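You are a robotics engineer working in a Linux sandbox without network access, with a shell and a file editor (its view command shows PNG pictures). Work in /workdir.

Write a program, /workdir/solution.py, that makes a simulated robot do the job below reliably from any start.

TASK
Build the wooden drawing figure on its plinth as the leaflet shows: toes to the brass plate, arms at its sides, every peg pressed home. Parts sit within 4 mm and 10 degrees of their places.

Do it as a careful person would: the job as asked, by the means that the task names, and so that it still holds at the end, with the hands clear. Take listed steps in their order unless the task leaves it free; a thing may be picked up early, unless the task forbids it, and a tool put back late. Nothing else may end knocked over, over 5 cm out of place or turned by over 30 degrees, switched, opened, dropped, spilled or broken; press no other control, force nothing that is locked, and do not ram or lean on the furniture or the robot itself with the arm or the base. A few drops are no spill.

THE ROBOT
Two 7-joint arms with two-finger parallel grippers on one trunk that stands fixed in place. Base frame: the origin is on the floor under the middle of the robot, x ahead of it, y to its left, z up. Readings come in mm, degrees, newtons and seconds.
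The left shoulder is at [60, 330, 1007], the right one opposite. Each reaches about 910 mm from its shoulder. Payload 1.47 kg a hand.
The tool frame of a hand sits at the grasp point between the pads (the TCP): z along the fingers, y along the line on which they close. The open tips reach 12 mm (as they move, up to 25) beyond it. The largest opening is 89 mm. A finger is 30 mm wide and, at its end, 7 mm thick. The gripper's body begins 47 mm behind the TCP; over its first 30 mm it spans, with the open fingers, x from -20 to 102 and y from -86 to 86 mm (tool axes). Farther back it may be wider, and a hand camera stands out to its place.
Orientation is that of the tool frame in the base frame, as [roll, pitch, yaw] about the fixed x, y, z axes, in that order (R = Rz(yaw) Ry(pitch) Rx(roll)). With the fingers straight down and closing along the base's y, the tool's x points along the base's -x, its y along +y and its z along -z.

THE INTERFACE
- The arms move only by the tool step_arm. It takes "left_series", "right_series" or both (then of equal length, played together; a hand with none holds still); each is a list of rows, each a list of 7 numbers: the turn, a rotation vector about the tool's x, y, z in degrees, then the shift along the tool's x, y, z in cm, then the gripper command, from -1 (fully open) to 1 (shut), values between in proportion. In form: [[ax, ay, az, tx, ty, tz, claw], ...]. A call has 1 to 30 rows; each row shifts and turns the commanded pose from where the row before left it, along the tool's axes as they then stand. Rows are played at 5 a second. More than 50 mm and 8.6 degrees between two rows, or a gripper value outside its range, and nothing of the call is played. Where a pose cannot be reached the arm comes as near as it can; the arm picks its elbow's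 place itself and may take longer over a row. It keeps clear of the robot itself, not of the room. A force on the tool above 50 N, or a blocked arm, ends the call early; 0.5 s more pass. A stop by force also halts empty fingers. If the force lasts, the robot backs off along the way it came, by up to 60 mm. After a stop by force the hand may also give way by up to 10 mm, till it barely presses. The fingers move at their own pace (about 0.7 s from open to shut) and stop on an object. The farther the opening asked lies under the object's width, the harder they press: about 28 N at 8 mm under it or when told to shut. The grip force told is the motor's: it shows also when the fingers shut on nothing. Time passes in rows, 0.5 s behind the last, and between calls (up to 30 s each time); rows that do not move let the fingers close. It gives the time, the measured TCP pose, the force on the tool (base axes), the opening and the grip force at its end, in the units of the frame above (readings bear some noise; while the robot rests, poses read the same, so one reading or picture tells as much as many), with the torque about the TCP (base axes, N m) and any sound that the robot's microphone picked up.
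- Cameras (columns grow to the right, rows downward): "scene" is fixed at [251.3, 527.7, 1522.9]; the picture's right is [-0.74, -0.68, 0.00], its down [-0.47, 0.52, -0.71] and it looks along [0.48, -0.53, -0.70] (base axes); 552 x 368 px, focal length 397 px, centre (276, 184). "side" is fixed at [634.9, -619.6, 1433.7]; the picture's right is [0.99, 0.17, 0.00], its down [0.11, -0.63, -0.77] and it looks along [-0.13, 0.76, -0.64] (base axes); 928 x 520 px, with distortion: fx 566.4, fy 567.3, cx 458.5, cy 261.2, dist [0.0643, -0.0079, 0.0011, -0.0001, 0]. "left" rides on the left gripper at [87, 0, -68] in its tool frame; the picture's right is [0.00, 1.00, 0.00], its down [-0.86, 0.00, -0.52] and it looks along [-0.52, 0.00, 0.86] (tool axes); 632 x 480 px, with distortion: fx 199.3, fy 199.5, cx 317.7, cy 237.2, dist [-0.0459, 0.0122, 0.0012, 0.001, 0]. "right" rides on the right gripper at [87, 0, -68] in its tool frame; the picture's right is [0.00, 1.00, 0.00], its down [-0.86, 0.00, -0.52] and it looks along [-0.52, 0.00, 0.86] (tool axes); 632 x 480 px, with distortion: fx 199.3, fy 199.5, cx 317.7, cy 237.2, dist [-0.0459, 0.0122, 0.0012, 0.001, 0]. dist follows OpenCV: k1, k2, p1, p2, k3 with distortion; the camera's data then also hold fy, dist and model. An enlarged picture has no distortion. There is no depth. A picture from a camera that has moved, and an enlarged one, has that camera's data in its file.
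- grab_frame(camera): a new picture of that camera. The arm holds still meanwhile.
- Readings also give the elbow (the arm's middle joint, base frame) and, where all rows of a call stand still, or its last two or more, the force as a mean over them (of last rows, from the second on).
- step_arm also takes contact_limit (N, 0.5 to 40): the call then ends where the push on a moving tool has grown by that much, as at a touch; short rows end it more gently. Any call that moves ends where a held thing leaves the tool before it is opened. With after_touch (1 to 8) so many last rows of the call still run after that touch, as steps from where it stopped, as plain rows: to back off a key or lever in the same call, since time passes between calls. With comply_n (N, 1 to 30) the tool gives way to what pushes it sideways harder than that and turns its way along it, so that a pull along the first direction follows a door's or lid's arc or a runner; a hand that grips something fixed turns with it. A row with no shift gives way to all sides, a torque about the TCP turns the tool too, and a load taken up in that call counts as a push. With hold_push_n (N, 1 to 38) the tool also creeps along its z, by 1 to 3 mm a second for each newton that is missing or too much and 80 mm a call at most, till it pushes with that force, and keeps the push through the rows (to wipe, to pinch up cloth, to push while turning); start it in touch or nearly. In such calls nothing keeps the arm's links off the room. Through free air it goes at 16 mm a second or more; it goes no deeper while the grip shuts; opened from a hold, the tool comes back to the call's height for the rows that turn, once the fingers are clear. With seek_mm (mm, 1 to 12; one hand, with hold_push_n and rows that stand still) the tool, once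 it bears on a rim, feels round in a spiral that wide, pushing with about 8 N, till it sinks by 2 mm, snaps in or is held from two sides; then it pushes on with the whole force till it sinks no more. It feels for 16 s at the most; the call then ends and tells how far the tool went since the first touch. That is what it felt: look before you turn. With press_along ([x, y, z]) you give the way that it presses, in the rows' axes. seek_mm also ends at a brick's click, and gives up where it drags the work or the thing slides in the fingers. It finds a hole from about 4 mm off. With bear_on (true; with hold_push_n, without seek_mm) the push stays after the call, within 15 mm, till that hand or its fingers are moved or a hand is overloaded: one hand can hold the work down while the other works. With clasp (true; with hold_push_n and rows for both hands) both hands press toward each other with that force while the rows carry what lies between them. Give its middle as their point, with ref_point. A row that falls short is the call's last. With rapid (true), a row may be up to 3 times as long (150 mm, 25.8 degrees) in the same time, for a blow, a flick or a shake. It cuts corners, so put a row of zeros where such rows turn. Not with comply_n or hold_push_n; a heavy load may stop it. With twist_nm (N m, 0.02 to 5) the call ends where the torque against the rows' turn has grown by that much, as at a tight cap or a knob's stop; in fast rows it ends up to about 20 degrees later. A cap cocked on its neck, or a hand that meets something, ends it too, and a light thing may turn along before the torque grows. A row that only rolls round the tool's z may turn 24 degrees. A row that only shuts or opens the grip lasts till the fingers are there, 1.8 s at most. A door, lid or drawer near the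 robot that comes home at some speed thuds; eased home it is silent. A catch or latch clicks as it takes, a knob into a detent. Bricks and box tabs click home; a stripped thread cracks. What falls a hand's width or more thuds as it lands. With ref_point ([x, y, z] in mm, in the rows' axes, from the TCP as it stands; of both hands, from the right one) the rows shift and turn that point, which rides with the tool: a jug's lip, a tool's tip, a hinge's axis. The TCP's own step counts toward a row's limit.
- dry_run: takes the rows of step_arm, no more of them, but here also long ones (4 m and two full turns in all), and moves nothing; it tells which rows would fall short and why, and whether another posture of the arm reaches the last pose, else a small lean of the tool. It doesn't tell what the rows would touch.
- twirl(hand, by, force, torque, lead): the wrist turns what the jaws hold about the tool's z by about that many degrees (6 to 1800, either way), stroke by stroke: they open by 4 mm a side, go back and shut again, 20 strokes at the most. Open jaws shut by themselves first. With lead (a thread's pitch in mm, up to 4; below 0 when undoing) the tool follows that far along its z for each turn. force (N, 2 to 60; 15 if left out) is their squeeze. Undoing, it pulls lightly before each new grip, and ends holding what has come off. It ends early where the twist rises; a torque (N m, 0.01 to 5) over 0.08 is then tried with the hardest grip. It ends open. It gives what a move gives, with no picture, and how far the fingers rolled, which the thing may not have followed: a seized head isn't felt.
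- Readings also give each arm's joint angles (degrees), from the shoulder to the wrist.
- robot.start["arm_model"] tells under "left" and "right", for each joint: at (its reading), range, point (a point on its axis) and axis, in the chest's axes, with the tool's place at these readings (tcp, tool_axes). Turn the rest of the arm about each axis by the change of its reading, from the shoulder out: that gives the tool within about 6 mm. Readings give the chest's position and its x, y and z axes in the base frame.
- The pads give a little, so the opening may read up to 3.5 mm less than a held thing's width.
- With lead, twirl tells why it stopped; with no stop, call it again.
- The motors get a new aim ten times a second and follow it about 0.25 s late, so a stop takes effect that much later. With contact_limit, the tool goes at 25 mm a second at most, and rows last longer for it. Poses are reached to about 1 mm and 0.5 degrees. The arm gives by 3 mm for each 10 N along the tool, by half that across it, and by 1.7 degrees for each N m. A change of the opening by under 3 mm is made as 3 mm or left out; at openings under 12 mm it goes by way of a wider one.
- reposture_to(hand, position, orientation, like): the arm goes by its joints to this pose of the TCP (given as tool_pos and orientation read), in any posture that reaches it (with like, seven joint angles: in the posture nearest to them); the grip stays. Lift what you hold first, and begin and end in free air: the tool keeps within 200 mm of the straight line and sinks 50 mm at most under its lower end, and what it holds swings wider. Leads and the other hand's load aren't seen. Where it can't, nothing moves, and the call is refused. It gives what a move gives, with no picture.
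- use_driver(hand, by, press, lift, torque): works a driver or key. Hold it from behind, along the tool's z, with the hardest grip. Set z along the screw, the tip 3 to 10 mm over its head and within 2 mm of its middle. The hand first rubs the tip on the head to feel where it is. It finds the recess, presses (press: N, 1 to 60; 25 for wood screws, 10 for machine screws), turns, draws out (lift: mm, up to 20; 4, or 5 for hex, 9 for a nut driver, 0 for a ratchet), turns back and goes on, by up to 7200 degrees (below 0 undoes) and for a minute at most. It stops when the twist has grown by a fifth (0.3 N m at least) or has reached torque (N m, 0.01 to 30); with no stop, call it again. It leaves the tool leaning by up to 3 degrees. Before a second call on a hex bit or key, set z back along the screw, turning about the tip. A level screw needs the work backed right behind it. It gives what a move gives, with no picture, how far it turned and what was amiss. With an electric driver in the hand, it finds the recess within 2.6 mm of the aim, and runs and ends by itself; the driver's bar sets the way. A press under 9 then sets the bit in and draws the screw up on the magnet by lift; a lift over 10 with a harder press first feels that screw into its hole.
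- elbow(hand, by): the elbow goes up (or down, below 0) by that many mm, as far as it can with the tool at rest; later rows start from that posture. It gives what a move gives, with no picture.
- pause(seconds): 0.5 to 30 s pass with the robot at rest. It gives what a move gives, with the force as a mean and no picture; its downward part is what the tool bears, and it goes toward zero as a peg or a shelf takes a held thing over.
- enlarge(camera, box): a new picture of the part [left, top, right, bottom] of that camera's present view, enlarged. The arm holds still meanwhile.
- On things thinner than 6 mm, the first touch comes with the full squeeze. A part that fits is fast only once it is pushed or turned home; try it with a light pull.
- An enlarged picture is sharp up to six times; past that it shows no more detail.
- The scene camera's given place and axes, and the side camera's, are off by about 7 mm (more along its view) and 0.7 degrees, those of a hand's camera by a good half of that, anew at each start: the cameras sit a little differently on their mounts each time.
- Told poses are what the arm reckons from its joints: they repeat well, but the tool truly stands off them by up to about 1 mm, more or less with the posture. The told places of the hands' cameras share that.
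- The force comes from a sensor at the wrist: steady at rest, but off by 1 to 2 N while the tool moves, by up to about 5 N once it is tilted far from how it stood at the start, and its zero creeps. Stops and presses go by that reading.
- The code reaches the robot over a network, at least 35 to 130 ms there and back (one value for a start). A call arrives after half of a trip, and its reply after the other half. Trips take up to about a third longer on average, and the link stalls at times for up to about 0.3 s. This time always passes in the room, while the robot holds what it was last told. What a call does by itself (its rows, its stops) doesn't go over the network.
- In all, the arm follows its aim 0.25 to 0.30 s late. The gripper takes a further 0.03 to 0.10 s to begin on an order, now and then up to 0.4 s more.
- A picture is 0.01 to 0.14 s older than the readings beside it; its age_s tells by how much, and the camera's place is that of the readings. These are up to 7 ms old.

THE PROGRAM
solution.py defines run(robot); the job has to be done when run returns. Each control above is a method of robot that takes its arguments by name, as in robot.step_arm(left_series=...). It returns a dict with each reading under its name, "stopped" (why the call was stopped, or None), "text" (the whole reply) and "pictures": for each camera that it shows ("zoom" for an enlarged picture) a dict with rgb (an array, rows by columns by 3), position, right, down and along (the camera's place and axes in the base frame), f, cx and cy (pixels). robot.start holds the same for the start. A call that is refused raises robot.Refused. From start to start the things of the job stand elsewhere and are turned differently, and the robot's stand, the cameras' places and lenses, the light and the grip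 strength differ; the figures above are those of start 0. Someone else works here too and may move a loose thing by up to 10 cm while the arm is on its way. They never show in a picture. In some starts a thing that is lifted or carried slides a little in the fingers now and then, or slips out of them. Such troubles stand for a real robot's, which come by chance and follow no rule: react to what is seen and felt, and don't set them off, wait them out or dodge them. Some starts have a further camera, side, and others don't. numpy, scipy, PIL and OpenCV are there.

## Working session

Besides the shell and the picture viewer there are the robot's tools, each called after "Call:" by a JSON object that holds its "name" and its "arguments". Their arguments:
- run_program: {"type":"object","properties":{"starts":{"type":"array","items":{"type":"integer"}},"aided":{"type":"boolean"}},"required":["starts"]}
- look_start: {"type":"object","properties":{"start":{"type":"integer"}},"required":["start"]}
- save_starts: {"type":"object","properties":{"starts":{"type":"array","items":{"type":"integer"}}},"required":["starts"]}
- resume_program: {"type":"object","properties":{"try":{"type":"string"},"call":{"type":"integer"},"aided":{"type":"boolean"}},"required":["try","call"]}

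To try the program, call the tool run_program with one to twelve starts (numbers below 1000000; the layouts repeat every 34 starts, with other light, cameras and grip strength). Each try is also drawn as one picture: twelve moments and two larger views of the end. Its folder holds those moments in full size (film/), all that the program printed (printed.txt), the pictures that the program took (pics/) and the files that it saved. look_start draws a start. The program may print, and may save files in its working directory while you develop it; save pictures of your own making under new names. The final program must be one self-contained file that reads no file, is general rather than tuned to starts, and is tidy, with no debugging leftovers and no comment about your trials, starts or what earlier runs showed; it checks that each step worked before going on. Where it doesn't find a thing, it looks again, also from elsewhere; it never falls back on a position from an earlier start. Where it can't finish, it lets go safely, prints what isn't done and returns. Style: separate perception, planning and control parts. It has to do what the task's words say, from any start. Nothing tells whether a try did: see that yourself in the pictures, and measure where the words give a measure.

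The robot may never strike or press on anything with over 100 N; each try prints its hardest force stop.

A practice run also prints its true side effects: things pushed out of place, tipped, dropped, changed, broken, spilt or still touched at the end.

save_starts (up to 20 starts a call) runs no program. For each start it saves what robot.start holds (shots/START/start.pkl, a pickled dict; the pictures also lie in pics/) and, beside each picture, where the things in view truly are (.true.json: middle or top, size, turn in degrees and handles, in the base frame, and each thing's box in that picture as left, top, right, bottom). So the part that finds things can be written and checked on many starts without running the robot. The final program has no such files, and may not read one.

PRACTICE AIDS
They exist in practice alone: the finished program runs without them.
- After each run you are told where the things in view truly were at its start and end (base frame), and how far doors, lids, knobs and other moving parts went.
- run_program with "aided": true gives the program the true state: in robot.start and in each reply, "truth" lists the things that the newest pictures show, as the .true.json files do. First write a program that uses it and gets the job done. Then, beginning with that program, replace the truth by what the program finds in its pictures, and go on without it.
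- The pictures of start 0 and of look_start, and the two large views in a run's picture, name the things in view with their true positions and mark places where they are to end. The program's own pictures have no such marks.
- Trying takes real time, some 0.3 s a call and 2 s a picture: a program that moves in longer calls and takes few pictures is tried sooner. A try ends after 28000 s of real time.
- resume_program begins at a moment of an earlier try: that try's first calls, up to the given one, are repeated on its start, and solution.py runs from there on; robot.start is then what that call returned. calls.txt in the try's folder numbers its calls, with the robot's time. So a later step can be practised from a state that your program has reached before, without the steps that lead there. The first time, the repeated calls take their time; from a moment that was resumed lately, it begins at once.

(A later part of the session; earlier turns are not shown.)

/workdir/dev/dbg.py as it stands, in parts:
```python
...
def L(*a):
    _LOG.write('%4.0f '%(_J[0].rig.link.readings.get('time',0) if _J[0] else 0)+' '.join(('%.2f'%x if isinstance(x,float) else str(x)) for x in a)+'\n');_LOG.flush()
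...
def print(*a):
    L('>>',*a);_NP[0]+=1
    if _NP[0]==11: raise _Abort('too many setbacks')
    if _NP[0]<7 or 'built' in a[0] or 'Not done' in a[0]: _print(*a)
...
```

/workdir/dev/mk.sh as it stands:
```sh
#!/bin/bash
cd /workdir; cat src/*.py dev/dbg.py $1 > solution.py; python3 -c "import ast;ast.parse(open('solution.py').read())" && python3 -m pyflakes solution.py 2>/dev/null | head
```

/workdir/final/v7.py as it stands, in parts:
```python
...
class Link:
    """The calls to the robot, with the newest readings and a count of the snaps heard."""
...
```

Call:
{"name": "run_program", "arguments": {"starts": [5001,5002,5003,5004,5005,5006,5007,5008,5009,5010,5011,5012]}}

```text
start 5001: the program ran to its end; ended at 1545 s after 1183 calls; force stops 1, the hardest at 50 N; side effects: none; picture: runs/070_start5001/film.png
truly, at the start (base frame, mm): figure plinth middle [603.0, 95.0, 749.0], turned 86.0 degrees; wooden pelvis middle [592.0, -55.0, 770.0], turned -74.0 degrees; wooden arm middle [658.0, -46.0, 840.0], turned 106.0 degrees; wooden arm middle [675.0, -103.0, 840.0], turned -74.0 degrees; wooden foot middle [556.0, 320.0, 764.0], turned -90.0 degrees; wooden shin middle [510.0, 358.0, 749.0], turned 166.0 degrees; wooden thigh middle [670.0, 320.0, 786.0], turned -90.0 degrees; wooden foot middle [697.0, 381.0, 749.0], turned 40.0 degrees; wooden shin middle [520.0, 194.0, 749.0], turned -155.0 degrees; wooden thigh middle [615.0, 240.0, 786.0], turned -90.0 degrees; waist ball middle [532.0, -56.0, 763.0], turned -74.0 degrees; wooden chest piece middle [616.0, -136.0, 784.0], turned -74.0 degrees; wooden neck middle [547.0, -109.0, 760.0], turned -74.0 degrees; wooden head middle [563.0, -162.0, 771.0], turned -74.0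 degrees; trunk board middle [603.0, -93.0, 821.0], turned -74.0 degrees
truly, at the end (base frame, mm): figure plinth middle [603.0, 95.0, 749.0], turned 86.0 degrees; wooden pelvis middle [603.0, 95.0, 923.0], turned -94.0 degrees; wooden arm middle [606.0, 125.0, 956.0], turned 86.0 degrees; wooden arm middle [601.0, 66.0, 956.0], turned -95.0 degrees; wooden foot middle [615.0, 110.0, 765.0], turned 85.0 degrees; wooden shin middle [605.0, 111.0, 808.0], turned 102.0 degrees; wooden thigh middle [602.0, 79.0, 873.0], turned -155.0 degrees; wooden foot middle [613.0, 79.0, 765.0], turned 86.0 degrees; wooden shin middle [602.0, 79.0, 808.0], turned 72.0 degrees; wooden thigh middle [605.0, 111.0, 873.0], turned -124.0 degrees; waist ball middle [603.0, 95.0, 950.0], turned -33.0 degrees; wooden chest piece middle [603.0, 95.0, 991.0], turned -94.0 degrees; wooden neck middle [603.0, 95.0, 1022.0], turned -56.0 degrees; wooden head middle [603.0, 95.0, 1048.0], turned -34.0 degrees
The figure is built.

start 5002: the program ran to its end; ended at 1463 s after 1169 calls; force stops 0; side effects: none; picture: runs/070_start5002/film.png
truly, at the start (base frame, mm): figure plinth middle [595.0, -59.0, 749.0], turned -102.0 degrees; wooden pelvis middle [564.0, -212.0, 770.0], turned -87.0 degrees; wooden arm middle [630.0, -219.0, 840.0], turned 93.0 degrees; wooden arm middle [633.0, -278.0, 840.0], turned -87.0 degrees; wooden foot middle [502.0, 174.0, 764.0], turned -89.0 degrees; wooden shin middle [561.0, 175.0, 785.0], turned -89.0 degrees; wooden thigh middle [616.0, 176.0, 786.0], turned -89.0 degrees; wooden foot middle [458.0, 213.0, 749.0], turned 126.0 degrees; wooden shin middle [459.0, 70.0, 749.0], turned -167.0 degrees; wooden thigh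 middle [620.0, 239.0, 752.0], turned 81.0 degrees; waist ball middle [453.0, -202.0, 755.0], turned -136.0 degrees; wooden chest piece middle [657.0, -366.0, 754.0], turned 115.0 degrees; wooden neck middle [508.0, -254.0, 760.0], turned -87.0 degrees; wooden head middle [510.0, -309.0, 771.0], turned -87.0 degrees; leg board middle [562.0, 135.0, 748.0], turned -89.0 degrees; trunk board middle [566.0, -252.0, 821.0], turned -87.0 degrees
truly, at the end (base frame, mm): figure plinth middle [595.0, -59.0, 749.0], turned -102.0 degrees; wooden pelvis middle [595.0, -59.0, 923.0], turned 79.0 degrees; wooden arm middle [601.0, -30.0, 956.0], turned 79.0 degrees; wooden arm middle [590.0, -88.0, 956.0], turned -102.0 degrees; wooden foot middle [588.0, -41.0, 765.0], turned -103.0 degrees; wooden shin middle [599.0, -43.0, 808.0], turned -117.0 degrees; wooden thigh middle [599.0, -43.0, 873.0], turned -117.0 degrees; wooden foot middle [581.0, -73.0, 765.0], turned -100.0 degrees; wooden shin middle [592.0, -75.0, 808.0], turned 61.0 degrees; wooden thigh middle [592.0, -75.0, 873.0], turned 53.0 degrees; waist ball middle [595.0, -59.0, 950.0], turned -137.0 degrees; wooden chest piece middle [595.0, -59.0, 991.0], turned 80.0 degrees; wooden neck middle [595.0, -59.0, 1022.0], turned -129.0 degrees; wooden head middle [596.0, -59.0, 1048.0], turned -85.0 degrees; trunk board middle [566.0, -252.0, 821.0], turned -87.0 degrees
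The figure is built.

start 5003: the program ran to its end; ended at 1607 s after 1289 calls; force stops 0; side effects: none; picture: runs/070_start5003/film.png
truly, at the start (base frame, mm): figure plinth middle [647.0, 89.0, 749.0], turned -95.0 degrees; wooden pelvis middle [615.0, -60.0, 770.0], turned -90.0 degrees; wooden arm middle [681.0, -70.0, 840.0], turned 90.0 degrees; wooden arm middle [681.0, -130.0, 840.0], turned -90.0 degrees; wooden foot middle [554.0, 167.0, 749.0], turned -115.0 degrees; wooden shin middle [514.0, 341.0, 749.0], turned 157.0 degrees; wooden thigh middle [670.0, 320.0, 786.0], turned -90.0 degrees; wooden foot middle [599.0, 376.0, 750.0], turned 109.0 degrees; wooden shin middle [670.0, 240.0, 785.0], turned -90.0 degrees; wooden thigh middle [615.0, 240.0, 786.0], turned -90.0 degrees; waist ball middle [523.0, 9.0, 755.0], turned 62.0 degrees; wooden chest piece middle [646.0, -159.0, 771.0], turned -86.0 degrees; wooden neck middle [522.0, -76.0, 747.0], turned -90.0 degrees; wooden head middle [557.0, -155.0, 771.0], turned -90.0 degrees; trunk board middle [615.0, -100.0, 821.0], turned -90.0 degrees
truly, at the end (base frame, mm): figure plinth middle [646.0, 89.0, 749.0], turned -95.0 degrees; wooden pelvis middle [646.0, 89.0, 923.0], turned -95.0 degrees; wooden arm middle [649.0, 119.0, 956.0], turned 84.0 degrees; wooden arm middle [644.0, 60.0, 956.0], turned -95.0 degrees; wooden foot middle [637.0, 106.0, 765.0], turned -96.0 degrees; wooden shin middle [645.0, 73.0, 808.0], turned 65.0 degrees; wooden thigh middle [645.0, 73.0, 873.0], turned -169.0 degrees; wooden foot middle [634.0, 74.0, 765.0], turned -95.0 degrees; wooden shin middle [648.0, 105.0, 808.0], turned -94.0 degrees; wooden thigh middle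 [648.0, 105.0, 873.0], turned -111.0 degrees; waist ball middle [646.0, 89.0, 950.0], turned 134.0 degrees; wooden chest piece middle [646.0, 89.0, 991.0], turned 85.0 degrees; wooden neck middle [646.0, 89.0, 1022.0], turned -99.0 degrees; wooden head middle [647.0, 89.0, 1048.0], turned -80.0 degrees
The figure is built.

start 5004: the program ran to its end; ended at 1645 s after 1261 calls; force stops 0; side effects: none; picture: runs/070_start5004/film.png
truly, at the start (base frame, mm): figure plinth middle [692.0, 76.0, 749.0], turned -92.0 degrees; wooden pelvis middle [641.0, -74.0, 770.0], turned -82.0 degrees; wooden arm middle [708.0, -76.0, 840.0], turned 98.0 degrees; wooden arm middle [716.0, -134.0, 840.0], turned -82.0 degrees; wooden foot middle [577.0, 193.0, 749.0], turned -18.0 degrees; wooden shin middle [565.0, 350.0, 749.0], turned 152.0 degrees; wooden thigh middle [720.0, 320.0, 786.0], turned -90.0 degrees; wooden foot middle [606.0, 240.0, 764.0], turned -90.0 degrees; wooden shin middle [731.0, 386.0, 749.0], turned 156.0 degrees; wooden thigh middle [615.0, 386.0, 752.0], turned 95.0 degrees; waist ball middle [582.0, -67.0, 763.0], turned -82.0 degrees; wooden chest piece middle [696.0, -214.0, 756.0], turned 98.0 degrees; wooden neck middle [589.0, -122.0, 760.0], turned -82.0 degrees; wooden head middle [597.0, -176.0, 771.0], turned -82.0 degrees; leg board middle [665.0, 280.0, 748.0], turned -90.0 degrees; trunk board middle [647.0, -114.0, 821.0], turned -82.0 degrees
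truly, at the end (base frame, mm): figure plinth middle [692.0, 76.0, 749.0], turned -92.0 degrees; wooden pelvis middle [691.0, 76.0, 923.0], turned -92.0 degrees; wooden arm middle [692.0, 106.0, 956.0], turned 88.0 degrees; wooden arm middle [690.0, 47.0, 956.0], turned -92.0 degrees; wooden foot middle [680.0, 61.0, 765.0], turned -92.0 degrees; wooden shin middle [691.0, 60.0, 808.0], turned -177.0 degrees; wooden thigh middle [692.0, 92.0, 873.0], turned -121.0 degrees; wooden foot middle [682.0, 93.0, 765.0], turned -91.0 degrees; wooden shin middle [692.0, 92.0, 808.0], turned 44.0 degrees; wooden thigh middle [691.0, 60.0, 873.0], turned 43.0 degrees; waist ball middle [691.0, 76.0, 950.0], turned -48.0 degrees; wooden chest piece middle [691.0, 76.0, 991.0], turned -92.0 degrees; wooden neck middle [691.0, 76.0, 1022.0], turned -47.0 degrees; wooden head middle [691.0, 76.0, 1048.0], turned -63.0 degrees
The figure is built.

start 5005: the program ran to its end; ended at 1429 s after 1116 calls; force stops 0; side effects: none; picture: runs/070_start5005/film.png
truly, at the start (base frame, mm): figure plinth middle [610.0, 45.0, 749.0], turned -86.0 degrees; wooden pelvis middle [539.0, -112.0, 770.0], turned -82.0 degrees; wooden arm middle [606.0, -113.0, 840.0], turned 98.0 degrees; wooden arm middle [614.0, -172.0, 840.0], turned -82.0 degrees; wooden foot middle [488.0, 309.0, 764.0], turned -18.0 degrees; wooden shin middle [565.0, 270.0, 785.0], turned -90.0 degrees; wooden thigh middle [620.0, 270.0, 786.0], turned -90.0 degrees; wooden foot middle [516.0, 124.0, 749.0], turned -139.0 degrees; wooden shin middle [620.0, 190.0, 785.0], turned -90.0 degrees; wooden thigh middle [573.0, 328.0, 752.0], turned -63.0 degrees; waist ball middle [480.0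, -105.0, 763.0], turned -82.0 degrees; wooden chest piece middle [550.0, -196.0, 784.0], turned -82.0 degrees; wooden neck middle [487.0, -159.0, 760.0], turned -82.0 degrees; wooden head middle [494.0, -214.0, 771.0], turned -82.0 degrees; trunk board middle [544.0, -152.0, 821.0], turned -82.0 degrees; leg board middle [565.0, 230.0, 748.0], turned -90.0 degrees
truly, at the end (base frame, mm): figure plinth middle [610.0, 45.0, 749.0], turned -86.0 degrees; wooden pelvis middle [610.0, 45.0, 923.0], turned -87.0 degrees; wooden arm middle [608.0, 75.0, 956.0], turned 93.0 degrees; wooden arm middle [612.0, 15.0, 956.0], turned -86.0 degrees; wooden foot middle [600.0, 28.0, 765.0], turned -83.0 degrees; wooden shin middle [611.0, 29.0, 808.0], turned -117.0 degrees; wooden thigh middle [611.0, 29.0, 873.0], turned -116.0 degrees; wooden foot middle [598.0, 60.0, 765.0], turned -87.0 degrees; wooden shin middle [609.0, 61.0, 808.0], turned -102.0 degrees; wooden thigh middle [609.0, 61.0, 873.0], turned -52.0 degrees; waist ball middle [610.0, 45.0, 950.0], turned -117.0 degrees; wooden chest piece middle [610.0, 45.0, 991.0], turned -87.0 degrees; wooden neck middle [610.0, 45.0, 1022.0], turned -63.0 degrees; wooden head middle [610.0, 45.0, 1048.0], turned -131.0 degrees; leg board middle [565.0, 230.0, 748.0], turned -90.0 degrees
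The figure is built.

start 5006: the program ran to its end; ended at 1445 s after 1116 calls; force stops 0; side effects: none; picture: runs/070_start5006/film.png
truly, at the start (base frame, mm): figure plinth middle [710.0, -125.0, 749.0], turned -88.0 degrees; wooden pelvis middle [675.0, -269.0, 770.0], turned -85.0 degrees; wooden arm middle [741.0, -274.0, 840.0], turned 95.0 degrees; wooden arm middle [746.0, -333.0, 840.0], turned -85.0 degrees; wooden foot middle [674.0, 200.0, 749.0], turned -10.0 degrees; wooden shin middle [653.0, 127.0, 785.0], turned -89.0 degrees; wooden thigh middle [708.0, 128.0, 786.0], turned -89.0 degrees; wooden foot middle [596.0, 45.0, 764.0], turned -89.0 degrees; wooden shin middle [588.0, -31.0, 749.0], turned -107.0 degrees; wooden thigh middle [631.0, 193.0, 752.0], turned 58.0 degrees; waist ball middle [616.0, -259.0, 763.0], turned -85.0 degrees; wooden chest piece middle [682.0, -353.0, 784.0], turned -85.0 degrees; wooden neck middle [620.0, -313.0, 760.0], turned -85.0 degrees; wooden head middle [625.0, -368.0, 771.0], turned -85.0 degrees
truly, at the end (base frame, mm): figure plinth middle [710.0, -125.0, 749.0], turned -88.0 degrees; wooden pelvis middle [709.0, -125.0, 923.0], turned 92.0 degrees; wooden arm middle [709.0, -95.0, 956.0], turned 90.0 degrees; wooden arm middle [710.0, -155.0, 956.0], turned -87.0 degrees; wooden foot middle [698.0, -109.0, 765.0], turned -89.0 degrees; wooden shin middle [710.0, -141.0, 808.0], turned -117.0 degrees; wooden thigh middle [710.0, -141.0, 873.0], turned -119.0 degrees; wooden foot middle [699.0, -141.0, 765.0], turned -89.0 degrees; wooden shin middle [709.0, -109.0, 808.0], turned 82.0 degrees; wooden thigh middle [709.0, -109.0, 873.0], turned 167.0 degrees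; waist ball middle [709.0, -125.0, 950.0], turned -149.0 degrees; wooden chest piece middle [709.0, -125.0, 991.0], turned -88.0 degrees; wooden neck middle [709.0, -125.0, 1022.0], turned -27.0 degrees; wooden head middle [709.0, -125.0, 1048.0], turned -58.0 degrees
The figure is built.

start 5007: the program ran to its end; ended at 1500 s after 1136 calls; force stops 0; side effects: none; picture: runs/070_start5007/film.png
truly, at the start (base frame, mm): figure plinth middle [674.0, -11.0, 749.0], turned 16.0 degrees; wooden pelvis middle [665.0, -160.0, 770.0], turned -90.0 degrees; wooden arm middle [731.0, -170.0, 840.0], turned 90.0 degrees; wooden arm middle [731.0, -230.0, 840.0], turned -90.0 degrees; wooden foot middle [605.0, 237.0, 764.0], turned -93.0 degrees; wooden shin middle [764.0, 274.0, 749.0], turned -149.0 degrees; wooden thigh middle [719.0, 230.0, 786.0], turned -93.0 degrees; wooden foot middle [600.0, 157.0, 764.0], turned -93.0 degrees; wooden shin middle [562.0, 284.0, 749.0], turned 158.0 degrees; wooden thigh middle [691.0, 296.0, 752.0], turned 52.0 degrees; waist ball middle [532.0, -139.0, 754.0], turned 30.0 degrees; wooden chest piece middle [669.0, -298.0, 765.0], turned 176.0 degrees; wooden neck middle [570.0, -291.0, 747.0], turned 82.0 degrees; wooden head middle [607.0, -255.0, 771.0], turned -90.0 degrees; leg board middle [662.0, 194.0, 748.0], turned -93.0 degrees
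truly, at the end (base frame, mm): figure plinth middle [674.0, -11.0, 749.0], turned 16.0 degrees; wooden pelvis middle [674.0, -11.0, 923.0], turned 16.0 degrees; wooden arm middle [703.0, -3.0, 956.0], turned 16.0 degrees; wooden arm middle [645.0, -19.0, 956.0], turned -165.0 degrees; wooden foot middle [661.0, -25.0, 765.0], turned 15.0 degrees; wooden shin middle [689.0, -6.0, 808.0], turned 136.0 degrees; wooden thigh middle [689.0, -6.0, 873.0], turned -119.0 degrees; wooden foot middle [692.0, -17.0, 765.0], turned 16.0 degrees; wooden shin middle [659.0, -15.0, 808.0], turned 180.0 degrees; wooden thigh middle [658.0, -15.0, 873.0], turned -179.0 degrees; waist ball middle [674.0, -11.0, 950.0], turned 161.0 degrees; wooden chest piece middle [674.0, -11.0, 991.0], turned -164.0 degrees; wooden neck middle [674.0, -11.0, 1022.0], turned -168.0 degrees; wooden head middle [673.0, -11.0, 1048.0], turned -75.0 degrees
The figure is built.

start 5008: the program ran to its end; ended at 1261 s after 1016 calls; force stops 0; side effects: none; picture: runs/070_start5008/film.png
truly, at the start (base frame, mm): figure plinth middle [646.0, -21.0, 749.0], turned -122.0 degrees; wooden pelvis middle [615.0, -160.0, 770.0], turned -90.0 degrees; wooden arm middle [681.0, -170.0, 840.0], turned 90.0 degrees; wooden arm middle [681.0, -230.0, 840.0], turned -90.0 degrees; wooden foot middle [556.0, 220.0, 764.0], turned -90.0 degrees; wooden shin middle [515.0, 262.0, 749.0], turned 130.0 degrees; wooden thigh middle [670.0, 220.0, 786.0], turned -90.0 degrees; wooden foot middle [556.0, 140.0, 764.0], turned -90.0 degrees; wooden shin middle [531.0, 82.0, 749.0], turned -142.0 degrees; wooden thigh middle [615.0, 140.0, 786.0], turned -90.0 degrees; waist ball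 middle [557.0, -145.0, 763.0], turned -90.0 degrees; wooden chest piece middle [650.0, -307.0, 756.0], turned -83.0 degrees; wooden neck middle [557.0, -200.0, 760.0], turned -90.0 degrees; wooden head middle [557.0, -255.0, 771.0], turned -90.0 degrees; trunk board middle [615.0, -200.0, 821.0], turned -90.0 degrees; leg board middle [615.0, 180.0, 748.0], turned -90.0 degrees
truly, at the end (base frame, mm): figure plinth middle [646.0, -21.0, 749.0], turned -122.0 degrees; wooden pelvis middle [646.0, -21.0, 923.0], turned 59.0 degrees; wooden arm middle [661.0, 5.0, 956.0], turned 59.0 degrees; wooden arm middle [630.0, -47.0, 956.0], turned -121.0 degrees; wooden foot middle [645.0, -2.0, 765.0], turned -120.0 degrees; wooden shin middle [654.0, -7.0, 808.0], turned 164.0 degrees; wooden thigh middle [637.0, -35.0, 873.0], turned -17.0 degrees; wooden foot middle [629.0, -29.0, 765.0], turned -124.0 degrees; wooden shin middle [637.0, -35.0, 808.0], turned -151.0 degrees; wooden thigh middle [654.0, -7.0, 873.0], turned -107.0 degrees; waist ball middle [646.0, -21.0, 950.0], turned 57.0 degrees; wooden chest piece middle [646.0, -21.0, 991.0], turned 59.0 degrees; wooden neck middle [646.0, -21.0, 1022.0], turned -104.0 degrees; wooden head middle [646.0, -21.0, 1048.0], turned -64.0 degrees
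The figure is built.

start 5009: the program ran to its end; ended at 1651 s after 1307 calls; force stops 0; side effects: none; picture: runs/070_start5009/film.png
truly, at the start (base frame, mm): figure plinth middle [713.0, 33.0, 749.0], turned -87.0 degrees; wooden pelvis middle [650.0, -109.0, 770.0], turned -93.0 degrees; wooden arm middle [715.0, -123.0, 840.0], turned 87.0 degrees; wooden arm middle [712.0, -182.0, 840.0], turned -93.0 degrees; wooden foot middle [657.0, 341.0, 749.0], turned 73.0 degrees; wooden shin middle [706.0, 356.0, 749.0], turned 87.0 degrees; wooden thigh middle [707.0, 287.0, 786.0], turned -85.0 degrees; wooden foot middle [532.0, 308.0, 749.0], turned 140.0 degrees; wooden shin middle [609.0, 130.0, 749.0], turned -84.0 degrees; wooden thigh middle [660.0, 202.0, 786.0], turned -85.0 degrees; waist ball middle [574.0, -46.0, 751.0], turned 129.0 degrees; wooden chest piece middle [637.0, -253.0, 764.0], turned -5.0 degrees; wooden neck middle [552.0, -100.0, 747.0], turned -115.0 degrees; wooden head middle [587.0, -201.0, 771.0], turned -93.0 degrees; trunk board middle [648.0, -149.0, 821.0], turned -93.0 degrees
truly, at the end (base frame, mm): figure plinth middle [713.0, 33.0, 749.0], turned -87.0 degrees; wooden pelvis middle [713.0, 33.0, 923.0], turned -87.0 degrees; wooden arm middle [711.0, 63.0, 956.0], turned 93.0 degrees; wooden arm middle [714.0, 3.0, 956.0], turned -87.0 degrees; wooden foot middle [701.0, 48.0, 765.0], turned -86.0 degrees; wooden shin middle [714.0, 17.0, 808.0], turned 153.0 degrees; wooden thigh middle [712.0, 49.0, 873.0], turned -117.0 degrees; wooden foot middle [703.0, 16.0, 765.0], turned -87.0 degrees; wooden shin middle [712.0, 49.0, 808.0], turned 139.0 degrees; wooden thigh middle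 [714.0, 17.0, 873.0], turned -103.0 degrees; waist ball middle [712.0, 33.0, 950.0], turned 78.0 degrees; wooden chest piece middle [712.0, 33.0, 991.0], turned 93.0 degrees; wooden neck middle [712.0, 33.0, 1022.0], turned -55.0 degrees; wooden head middle [712.0, 33.0, 1048.0], turned -73.0 degrees
The figure is built.

start 5010: the program ran to its end; ended at 1587 s after 1280 calls; force stops 0; side effects: none; picture: runs/070_start5010/film.png
truly, at the start (base frame, mm): figure plinth middle [693.0, 40.0, 749.0], turned -159.0 degrees; wooden pelvis middle [715.0, -110.0, 770.0], turned -90.0 degrees; wooden arm middle [781.0, -120.0, 840.0], turned 90.0 degrees; wooden arm middle [781.0, -180.0, 840.0], turned -90.0 degrees; wooden foot middle [634.0, 346.0, 749.0], turned 52.0 degrees; wooden shin middle [698.0, 279.0, 785.0], turned -85.0 degrees; wooden thigh middle [753.0, 285.0, 786.0], turned -85.0 degrees; wooden foot middle [604.0, 206.0, 749.0], turned -42.0 degrees; wooden shin middle [634.0, 136.0, 749.0], turned -64.0 degrees; wooden thigh middle [594.0, 294.0, 752.0], turned 164.0 degrees; waist ball middle [657.0, -95.0, 763.0], turned -90.0 degrees; wooden chest piece middle [802.0, -264.0, 755.0], turned -105.0 degrees; wooden neck middle [615.0, -166.0, 747.0], turned -99.0 degrees; wooden head middle [657.0, -205.0, 771.0], turned -90.0 degrees; leg board middle [702.0, 240.0, 748.0], turned -85.0 degrees
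truly, at the end (base frame, mm): figure plinth middle [693.0, 39.0, 749.0], turned -159.0 degrees; wooden pelvis middle [693.0, 40.0, 923.0], turned -159.0 degrees; wooden arm middle [721.0, 50.0, 956.0], turned 20.0 degrees; wooden arm middle [665.0, 29.0, 956.0], turned -159.0 degrees; wooden foot middle [704.0, 55.0, 765.0], turned -160.0 degrees; wooden shin middle [708.0, 45.0, 808.0], turned -97.0 degrees; wooden thigh middle [708.0, 45.0, 873.0], turned -99.0 degrees; wooden foot middle [674.0, 44.0, 765.0], turned -159.0 degrees; wooden shin middle [678.0, 34.0, 808.0], turned 127.0 degrees; wooden thigh middle [678.0, 34.0, 873.0], turned 54.0 degrees; waist ball middle [693.0, 40.0, 950.0], turned -113.0 degrees; wooden chest piece middle [693.0, 40.0, 991.0], turned 21.0 degrees; wooden neck middle [693.0, 40.0, 1022.0], turned -133.0 degrees; wooden head middle [693.0, 40.0, 1048.0], turned -70.0 degrees
The figure is built.

start 5011: the program ran to its end; ended at 1621 s after 1269 calls; force stops 0; side effects: none; picture: runs/070_start5011/film.png
truly, at the start (base frame, mm): figure plinth middle [650.0, -65.0, 749.0], turned 152.0 degrees; wooden pelvis middle [665.0, -210.0, 770.0], turned -90.0 degrees; wooden arm middle [731.0, -220.0, 840.0], turned 90.0 degrees; wooden arm middle [731.0, -280.0, 840.0], turned -90.0 degrees; wooden foot middle [646.0, 245.0, 749.0], turned -42.0 degrees; wooden shin middle [579.0, 226.0, 749.0], turned -130.0 degrees; wooden thigh middle [720.0, 170.0, 786.0], turned -90.0 degrees; wooden foot middle [712.0, 235.0, 749.0], turned 59.0 degrees; wooden shin middle [720.0, 90.0, 785.0], turned -90.0 degrees; wooden thigh middle [665.0, 90.0, 786.0], turned -90.0 degrees; waist ball middle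 [607.0, -195.0, 763.0], turned -90.0 degrees; wooden chest piece middle [676.0, -305.0, 771.0], turned 60.0 degrees; wooden neck middle [618.0, -351.0, 747.0], turned 177.0 degrees; wooden head middle [607.0, -305.0, 771.0], turned -90.0 degrees
truly, at the end (base frame, mm): figure plinth middle [650.0, -65.0, 749.0], turned 152.0 degrees; wooden pelvis middle [651.0, -65.0, 923.0], turned -28.0 degrees; wooden arm middle [677.0, -79.0, 956.0], turned -27.0 degrees; wooden arm middle [624.0, -51.0, 956.0], turned 152.0 degrees; wooden foot middle [670.0, -63.0, 765.0], turned 152.0 degrees; wooden shin middle [636.0, -57.0, 808.0], turned 137.0 degrees; wooden thigh middle [636.0, -57.0, 873.0], turned -79.0 degrees; wooden foot middle [642.0, -48.0, 765.0], turned 151.0 degrees; wooden shin middle [665.0, -72.0, 808.0], turned -104.0 degrees; wooden thigh middle [665.0, -72.0, 873.0], turned -103.0 degrees; waist ball middle [651.0, -65.0, 950.0], turned 86.0 degrees; wooden chest piece middle [651.0, -65.0, 991.0], turned 151.0 degrees; wooden neck middle [651.0, -65.0, 1022.0], turned -104.0 degrees; wooden head middle [650.0, -65.0, 1048.0], turned -58.0 degrees
pelvis: the right hand was held up: stopped in row 6 (right hand): the held thing left the tool; the commanded pose is now the measured one
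The figure is built.

start 5012: the program ran to its end; ended at 1516 s after 1154 calls; force stops 0; side effects: none; picture: runs/070_start5012/film.png
truly, at the start (base frame, mm): figure plinth middle [609.0, -38.0, 749.0], turned -165.0 degrees; wooden pelvis middle [625.0, -173.0, 770.0], turned -86.0 degrees; wooden arm middle [691.0, -178.0, 840.0], turned 94.0 degrees; wooden arm middle [696.0, -237.0, 840.0], turned -86.0 degrees; wooden foot middle [551.0, 227.0, 764.0], turned -94.0 degrees; wooden shin middle [610.0, 223.0, 785.0], turned -94.0 degrees; wooden thigh middle [665.0, 220.0, 786.0], turned -94.0 degrees; wooden foot middle [546.0, 147.0, 764.0], turned -94.0 degrees; wooden shin middle [660.0, 140.0, 785.0], turned -94.0 degrees; wooden thigh middle [605.0, 143.0, 786.0], turned -94.0 degrees; waist ball middle [566.0, -162.0, 763.0], turned -86.0 degrees; wooden chest piece middle [631.0, -257.0, 784.0], turned -86.0 degrees; wooden neck middle [570.0, -217.0, 760.0], turned -86.0 degrees; wooden head middle [574.0, -272.0, 771.0], turned -86.0 degrees; leg board middle [607.0, 183.0, 748.0], turned -94.0 degrees
truly, at the end (base frame, mm): figure plinth middle [609.0, -38.0, 749.0], turned -165.0 degrees; wooden pelvis middle [609.0, -38.0, 923.0], turned 15.0 degrees; wooden arm middle [638.0, -31.0, 956.0], turned 14.0 degrees; wooden arm middle [580.0, -45.0, 956.0], turned -165.0 degrees; wooden foot middle [622.0, -24.0, 765.0], turned -164.0 degrees; wooden shin middle [625.0, -34.0, 808.0], turned -121.0 degrees; wooden thigh middle [593.0, -42.0, 873.0], turned -46.0 degrees; wooden foot middle [591.0, -32.0, 765.0], turned -165.0 degrees; wooden shin middle [593.0, -42.0, 808.0], turned -106.0 degrees; wooden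 thigh middle [625.0, -34.0, 873.0], turned -120.0 degrees; waist ball middle [609.0, -38.0, 950.0], turned -46.0 degrees; wooden chest piece middle [609.0, -38.0, 991.0], turned -166.0 degrees; wooden neck middle [609.0, -38.0, 1022.0], turned -61.0 degrees; wooden head middle [609.0, -38.0, 1048.0], turned -60.0 degrees
shin: it can't be lined up with its hole
The figure is built.
```

```bash
cd /workdir/runs/070_start5001; awk '{print $4,$5,$6,$7}' calls.txt | sort | uniq -c; cat printed.txt; ls pics | wc -l; grep -i -n "stop" calls.txt | head
```

```text
    148 enlarge   
    640 reposture_to   
    395 step_arm   
The figure is built.
304
```

View /workdir/runs/070_start5001/film.png

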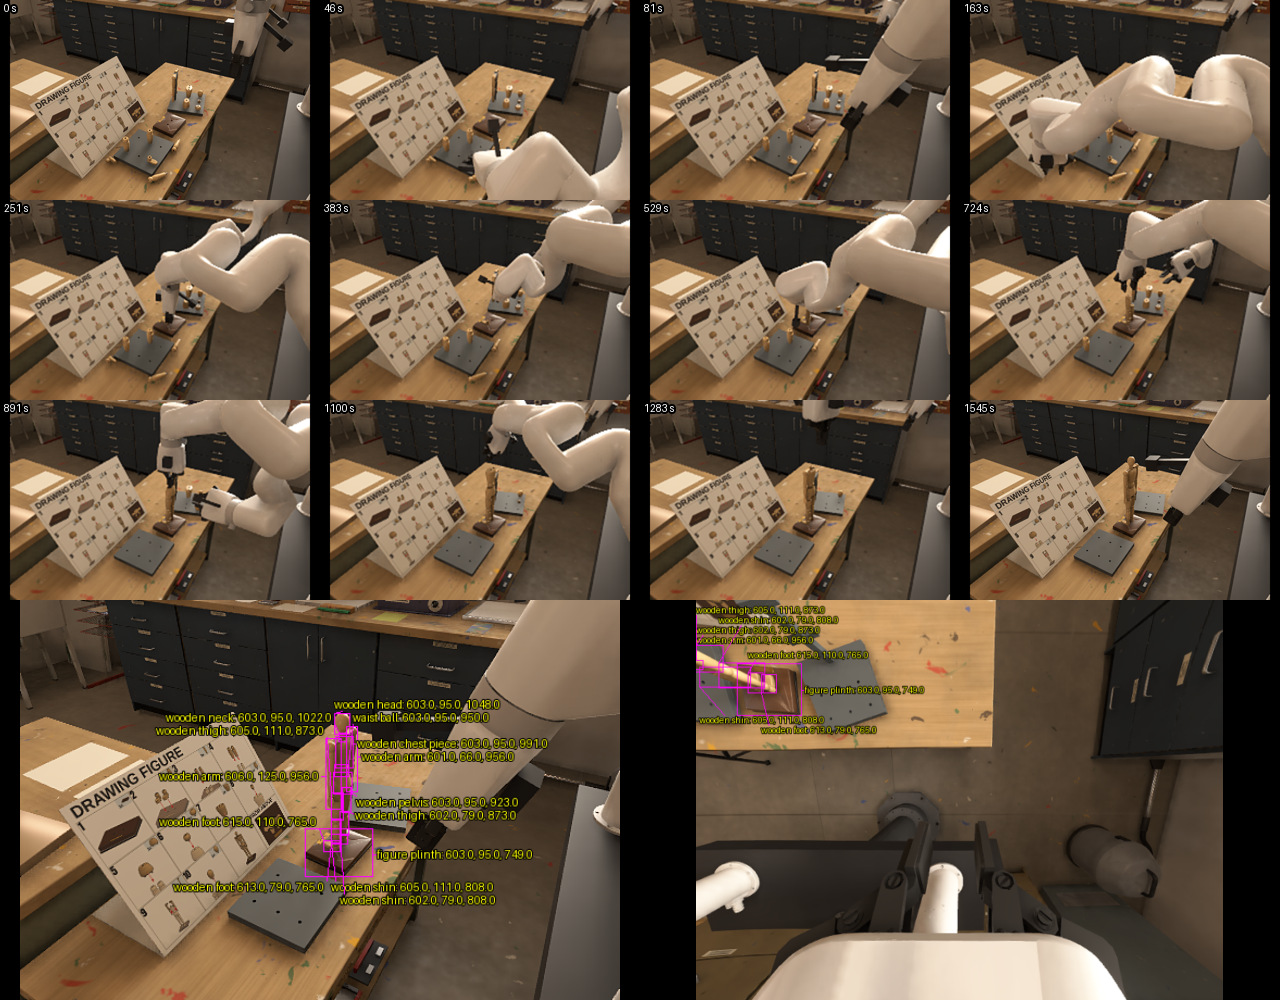

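```bash
cd /workdir; cat > dev/stops.py <<'EOF'
_c3=Link.call
def _call3(s,name,**k):
    r=_c3(s,name,**k)
    if r.get('stopped'): L('   STOPTEXT',r['stopped'][:160],'F',r.get('left_ft_force'),r.get('right_ft_force'),[f.name for f in traceback.extract_stack()[-9:] if f.name not in('g','_call3')])
    return r
Link.call=_call3
EOF
dev/mk.sh dev/stops.py
```

```text
(no output)
```

Call:
{"name": "run_program", "arguments": {"starts": [5001,5012], "aided": true}}

```text
start 5001: the program ran to its end; ended at 2892 s after 2245 calls; force stops 0; side effects: fig shin l on the floor; picture: runs/071_start5001/film.png
truly, at the start (base frame, mm): figure plinth middle [603.0, 95.0, 749.0], turned 86.0 degrees; wooden pelvis middle [592.0, -55.0, 770.0], turned -74.0 degrees; wooden arm middle [658.0, -46.0, 840.0], turned 106.0 degrees; wooden arm middle [675.0, -103.0, 840.0], turned -74.0 degrees; wooden foot middle [556.0, 320.0, 764.0], turned -90.0 degrees; wooden shin middle [510.0, 358.0, 749.0], turned 166.0 degrees; wooden thigh middle [670.0, 320.0, 786.0], turned -90.0 degrees; wooden foot middle [697.0, 381.0, 749.0], turned 40.0 degrees; wooden shin middle [520.0, 194.0, 749.0], turned -155.0 degrees; wooden thigh middle [615.0, 240.0, 786.0], turned -90.0 degrees; waist ball middle [532.0, -56.0, 763.0], turned -74.0 degrees; wooden chest piece middle [616.0, -136.0, 784.0], turned -74.0 degrees; wooden neck middle [547.0, -109.0, 760.0], turned -74.0 degrees; wooden head middle [563.0, -162.0, 771.0], turned -74.0 degrees; trunk board middle [603.0, -93.0, 821.0], turned -74.0 degrees
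truly, at the end (base frame, mm): figure plinth middle [603.0, 95.0, 749.0], turned 86.0 degrees; wooden pelvis middle [592.0, -55.0, 770.0], turned -74.0 degrees; wooden arm middle [658.0, -46.0, 840.0], turned 106.0 degrees; wooden arm middle [675.0, -103.0, 840.0], turned -74.0 degrees; wooden foot middle [615.0, 110.0, 765.0], turned 84.0 degrees; wooden shin middle [668.0, 57.0, 9.0], turned 128.0 degrees; wooden thigh middle [670.0, 320.0, 786.0], turned -90.0 degrees; wooden foot middle [613.0, 77.0, 765.0], turned 80.0 degrees; wooden shin middle [605.0, 111.0, 808.0], turned 130.0 degrees; wooden thigh middle [615.0, 240.0, 786.0], turned -90.0 degrees; waist ball middle [532.0, -56.0, 763.0], turned -74.0 degrees; wooden chest piece middle [616.0, -136.0, 784.0], turned -74.0 degrees; wooden neck middle [547.0, -109.0, 760.0], turned -74.0 degrees; wooden head middle [563.0, -162.0, 771.0], turned -74.0 degrees
truly, parts that move: white flat box right side turns from 90 (shut) to 0 (open) degrees: 0 at the start, 0 to 0 on the way, 0 at the end
shin: the left arm was held up: stopped (left hand): the held thing left the tool; the commanded pose is now the measured one
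shin: it was not found
shin: it was not found
shin: it was not found
shin: it was not found
shin: it was not found
Not done. right shin: not pressed into its place; left thigh: not pressed into its place; right thigh: not pressed into its place; pelvis: not pressed into its place; waist ball: not pressed into its place; chest: not pressed into its place; neck: not pressed into its place; left arm: not pressed into its place; right arm: not pressed into its place; head: not pressed into its place.

start 5012: the program ran to its end; ended at 1422 s after 1055 calls; force stops 0; side effects: none; picture: runs/071_start5012/film.png
truly, at the start (base frame, mm): figure plinth middle [609.0, -38.0, 749.0], turned -165.0 degrees; wooden pelvis middle [625.0, -173.0, 770.0], turned -86.0 degrees; wooden arm middle [691.0, -178.0, 840.0], turned 94.0 degrees; wooden arm middle [696.0, -237.0, 840.0], turned -86.0 degrees; wooden foot middle [551.0, 227.0, 764.0], turned -94.0 degrees; wooden shin middle [610.0, 223.0, 785.0], turned -94.0 degrees; wooden thigh middle [665.0, 220.0, 786.0], turned -94.0 degrees; wooden foot middle [546.0, 147.0, 764.0], turned -94.0 degrees; wooden shin middle [660.0, 140.0, 785.0], turned -94.0 degrees; wooden thigh middle [605.0, 143.0, 786.0], turned -94.0 degrees; waist ball middle [566.0, -162.0, 763.0], turned -86.0 degrees; wooden chest piece middle [631.0, -257.0, 784.0], turned -86.0 degrees; wooden neck middle [570.0, -217.0, 760.0], turned -86.0 degrees; wooden head middle [574.0, -272.0, 771.0], turned -86.0 degrees; leg board middle [607.0, 183.0, 748.0], turned -94.0 degrees
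truly, at the end (base frame, mm): figure plinth middle [609.0, -38.0, 749.0], turned -165.0 degrees; wooden pelvis middle [609.0, -38.0, 923.0], turned 14.0 degrees; wooden arm middle [637.0, -30.0, 956.0], turned 15.0 degrees; wooden arm middle [580.0, -45.0, 956.0], turned -166.0 degrees; wooden foot middle [621.0, -23.0, 765.0], turned -165.0 degrees; wooden shin middle [624.0, -34.0, 808.0], turned -120.0 degrees; wooden thigh middle [593.0, -42.0, 873.0], turned -45.0 degrees; wooden foot middle [591.0, -31.0, 765.0], turned -170.0 degrees; wooden shin middle [593.0, -42.0, 808.0], turned -45.0 degrees; wooden thigh middle [624.0, -34.0, 873.0], turned -120.0 degrees; waist ball middle [609.0, -38.0, 950.0], turned -77.0 degrees; wooden chest piece middle [608.0, -38.0, 991.0], turned -166.0 degrees; wooden neck middle [608.0, -38.0, 1022.0], turned -106.0 degrees; wooden head middle [608.0, -38.0, 1048.0], turned -60.0 degrees
foot: the left hand was held up: stopped in row 3 (left hand): the held thing left the tool; the commanded pose is now the measured one
The figure is built.
```

```bash
cd /workdir; cat src/*.py > solution.py; grep -n "held thing left" -B14 -A3 runs/071_start5001/log.txt | cut -c1-220 | head -40; python3 - <<'EOF'
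import json,glob,os
rows=[l.split() for l in open('/workdir/runs/070_start5001/calls.txt')]
t0=0;out=[];rep=0
for n,t,_,name in rows:
    d=float(t)-t0;t0=float(t)
    if name=='reposture_to': rep+=1;continue
    if rep: out.append('\n%s@%.0f R%d'%(n,t0,rep));rep=0
    out.append('E' if name=='enlarge' else '%.1f'%d)
print(' '.join(out))
EOF
```

```text
71- 455 shut left 0.00
72- 475 figure [ 1.2 -0.  -0.6] 0.81 0.77 dev [ 0.2 -0.6  0.7] v [51] eyes [(92, 55)]
73- 479 creep left [-0.2  0.1  0.4] F [-0.1 -0.2  0. ] 
74- 486    ! step_arm heard: snap 
75- 488 press 16 5.0:1 4.9:2 4.9:6 4.8:8 4.7:10 4.5:14 3.6:16* 4.0:1 lat 0.7 off [-0.2  0.5]
76- 489 DONE right foot
77- 489 STATE state_0488.pkl 488.9 left shin
78- 489 PLAN shin lean 85 [510. 358. 749.] left direct cost 7.97 w 19.10 open 26.10 tilt 42 cpu 4
79- 512 recheck shin 0.88 [0.1 0.4 0.3] [-0.4  0.4 -0.1] v 52
80- 517 creep left [ 0.6 -0.   0.1] F [ 0.  -0.1  0.1] 
81- 518 shut left 18.40
82- 521 held shin 0.96 [ 0.2  0.8 -0.1] [-0.8  0.4  0.9] v [53] cpu 0
83- 521 placing ('left', 1.3, array([ 0.1, -0.7, -0.7]))
84- 528    POSTURE OFF left [ -4.3   0.2   1.4   0.5  -3.2   2.8 -21.5] from [-63.4  32.3  52.4 117.5  16.5  60.9 -86.4] like [-56.3  31.8  50.  116.9  21.7  56.8 -53.8] gap 500
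85: 528    ! reposture_to stopped (left hand): the held thing left the tool; the commanded pose is now the measured one
86: 528    STOPTEXT stopped (left hand): the held thing left the tool; the commanded pose is now the measured one F [0.6, -0.7, 1.4] [-0.6, -0.7, -0.3] ['advance', 'insert', 'come_over', 'travel', '_go', '<genexpr>', 'sw
87- 529    ! step_arm heard: thud, thud 
88: 529 >> shin: the left arm was held up: stopped (left hand): the held thing left the tool; the commanded pose is now the measured one
89- 611 recheck shin 0.34 [-0.4 -7.9  1.3] [-0.8 -0.1 -2.1] v 54
90- 644   match shin 0.85 [521. 193. 749.] [522. 173. 749.] lean 85 [62, 63]
91- 662   match shin 0.25 [499. 635. 774.] [497. 636. 770.] lean 133 [64, 65]

13@20 R12 0.8 E 
21@30 R6 1.0 E 
26@36 R3 1.7 E 
34@46 R6 0.8 E 1.4 E 
46@60 R8 0.8 E 
55@71 R7 0.8 E 
60@77 R3 0.8 E 
68@86 R6 0.8 E 1.3 E 
81@129 R9 0.8 E 
88@137 R5 0.9 E 
96@146 R6 0.8 E 
102@152 R4 0.9 E 
109@160 R5 0.8 E 
117@168 R6 0.8 E 3.9 
130@186 R10 0.8 E 1.1 3.0 1.0 1.8 1.1 E 1.3 
146@206 R7 1.2 E 
153@214 R5 0.8 E 
165@229 R10 0.8 E 4.5 E E 
179@246 R9 0.9 E 2.3 1.1 1.7 1.0 1.1 1.0 1.0 E E 1.2 1.3 E E 2.5 
200@269 R5 0.8 E 1.1 1.0 1.8 1.1 1.0 1.0 1.1 1.0 1.6 1.1 5.0 1.6 
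221@299 R7 0.8 E 1.1 2.6 2.4 1.6 1.7 1.3 
232@317 R3 2.2 1.1 1.0 
240@327 R5 0.9 E 
248@336 R6 0.9 E 2.8 
258@350 R7 0.8 E 1.1 2.8 1.1 1.7 1.0 E 2.6 
277@377 R10 1.4 E E 1.9 E E 2.7 1.1 1.0 1.9 E 
299@404 R11 2.3 E 
307@412 R6 0.9 E 1.7 1.1 1.7 1.0 1.0 1.1 1.0 E E 1.2 1.3 E E 2.7 
333@441 R10 0.9 E 1.2 1.0 2.1 1.0 1.1 1.0 1.0 1.1 1.0 1.7 1.0 5.3 1.0 
356@471 R8 0.8 E 1.1 3.0 1.1 1.7 1.2 E 
374@495 R10 1.2 E 
384@506 R8 0.8 E 
392@514 R6 0.9 E 2.1 1.0 1.8 1.1 1.0 1.1 1.0 1.0 1.5 1.0 1.7 E E 7.2 
412@542 R4 0.9 E 1.1 2.9 1.6 1.7 1.2 E 4.3 
437@578 R16 1.5 E E 1.3 E E 2.1 1.0 1.1 1.8 E 
462@608 R14 3.4 2.1 E 
469@617 R4 0.8 E 
475@623 R4 0.8 E 2.3 1.0 1.8 1.1 1.0 1.0 1.1 1.0 1.1 1.6 1.0 1.6 E E 8.8 
498@658 R6 1.7 E 1.1 2.7 2.4 1.2 1.7 1.1 E 
518@684 R11 1.2 E 
527@696 R7 1.6 E 
538@708 R9 0.8 E 2.2 1.1 1.8 1.0 1.1 1.0 1.0 1.1 1.0 1.7 1.0 1.5 E E 6.2 
561@739 R6 0.9 E 1.0 2.7 2.4 1.2 1.8 1.0 E 
575@761 R5 2.8 2.0 E E 
588@775 R9 0.9 E 2.4 1.0 1.8 1.1 1.0 1.1 1.0 1.0 1.7 1.0 1.5 E E 3.1 
616@813 R12 0.8 E 1.1 6.6 1.4 2.5 1.0 1.7 1.9 E 
630@837 R4 1.2 E 
638@846 R6 0.8 E 
649@859 R9 0.8 E 2.1 1.0 1.8 1.1 1.0 1.0 1.1 1.0 1.0 1.1 1.0 2.6 E E 1.6 1.7 E E 2.8 
672@885 R2 0.9 E 1.2 1.1 1.8 1.0 1.1 1.0 1.0 1.1 1.0 1.0 1.1 1.0 2.3 1.0 E E 5.8 
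704@925 R13 0.8 E 1.1 2.8 1.1 1.7 1.0 E 
716@939 R4 1.3 E 
730@958 R12 1.6 E 
744@974 R12 0.8 E 2.1 1.0 1.8 1.1 1.0 1.1 1.2 1.0 1.6 1.1 1.3 E E 3.0 
771@1007 R11 1.6 E 1.1 6.2 2.5 1.2 1.7 1.6 E 
789@1038 R9 1.9 E 
797@1046 R6 0.9 E 
809@1060 R10 0.8 E 2.3 1.0 1.9 1.0 1.0 1.1 1.0 1.1 1.8 1.0 1.5 E E 6.5 
842@1107 R17 0.8 E 1.1 3.5 1.0 1.7 1.2 E 
854@1123 R4 1.2 E 
862@1133 R6 1.6 E 
875@1150 R11 0.8 E 1.9 1.0 1.9 1.0 1.8 1.1 1.0 1.1 1.4 1.0 1.4 E E 4.9 
904@1189 R13 0.8 E 1.1 3.3 1.2 1.7 1.2 1.1 E 
919@1208 R6 1.1 E 
929@1219 R8 0.9 E 
942@1235 R11 1.7 E 5.4 E E 
956@1254 R9 0.8 E 3.7 1.1 1.8 E E 1.9 1.3 E E 2.4 
982@1286 R14 0.8 E 1.3 1.1 1.8 1.0 1.1 1.0 1.0 1.1 1.0 1.6 1.3 3.5 
1002@1311 R6 0.8 E 1.1 3.4 1.2 1.7 1.3 1.0 E 1.2 
1021@1336 R9 1.1 E 
1027@1344 R4 0.8 E 
1037@1356 R8 0.9 E 5.3 E E 
1051@1373 R9 0.9 E 4.0 E E 
1063@1389 R7 0.8 E 2.6 1.0 1.8 E E 1.8 1.3 E E 3.7 
1085@1417 R10 0.8 E 1.3 1.0 1.8 1.1 1.0 1.0 1.1 1.0 1.0 1.9 1.2 4.8 
1103@1443 R4 1.8 E 1.1 3.7 1.6 1.7 1.1 E 
1126@1474 R15 1.3 E 
1134@1483 R6 0.8 E 
1151@1506 R15 1.6 E 2.1 1.0 1.9 1.1 1.0 1.0 1.2 1.4 1.0 1.1 1.0 1.0 1.5 1.0 1.5 E E
```

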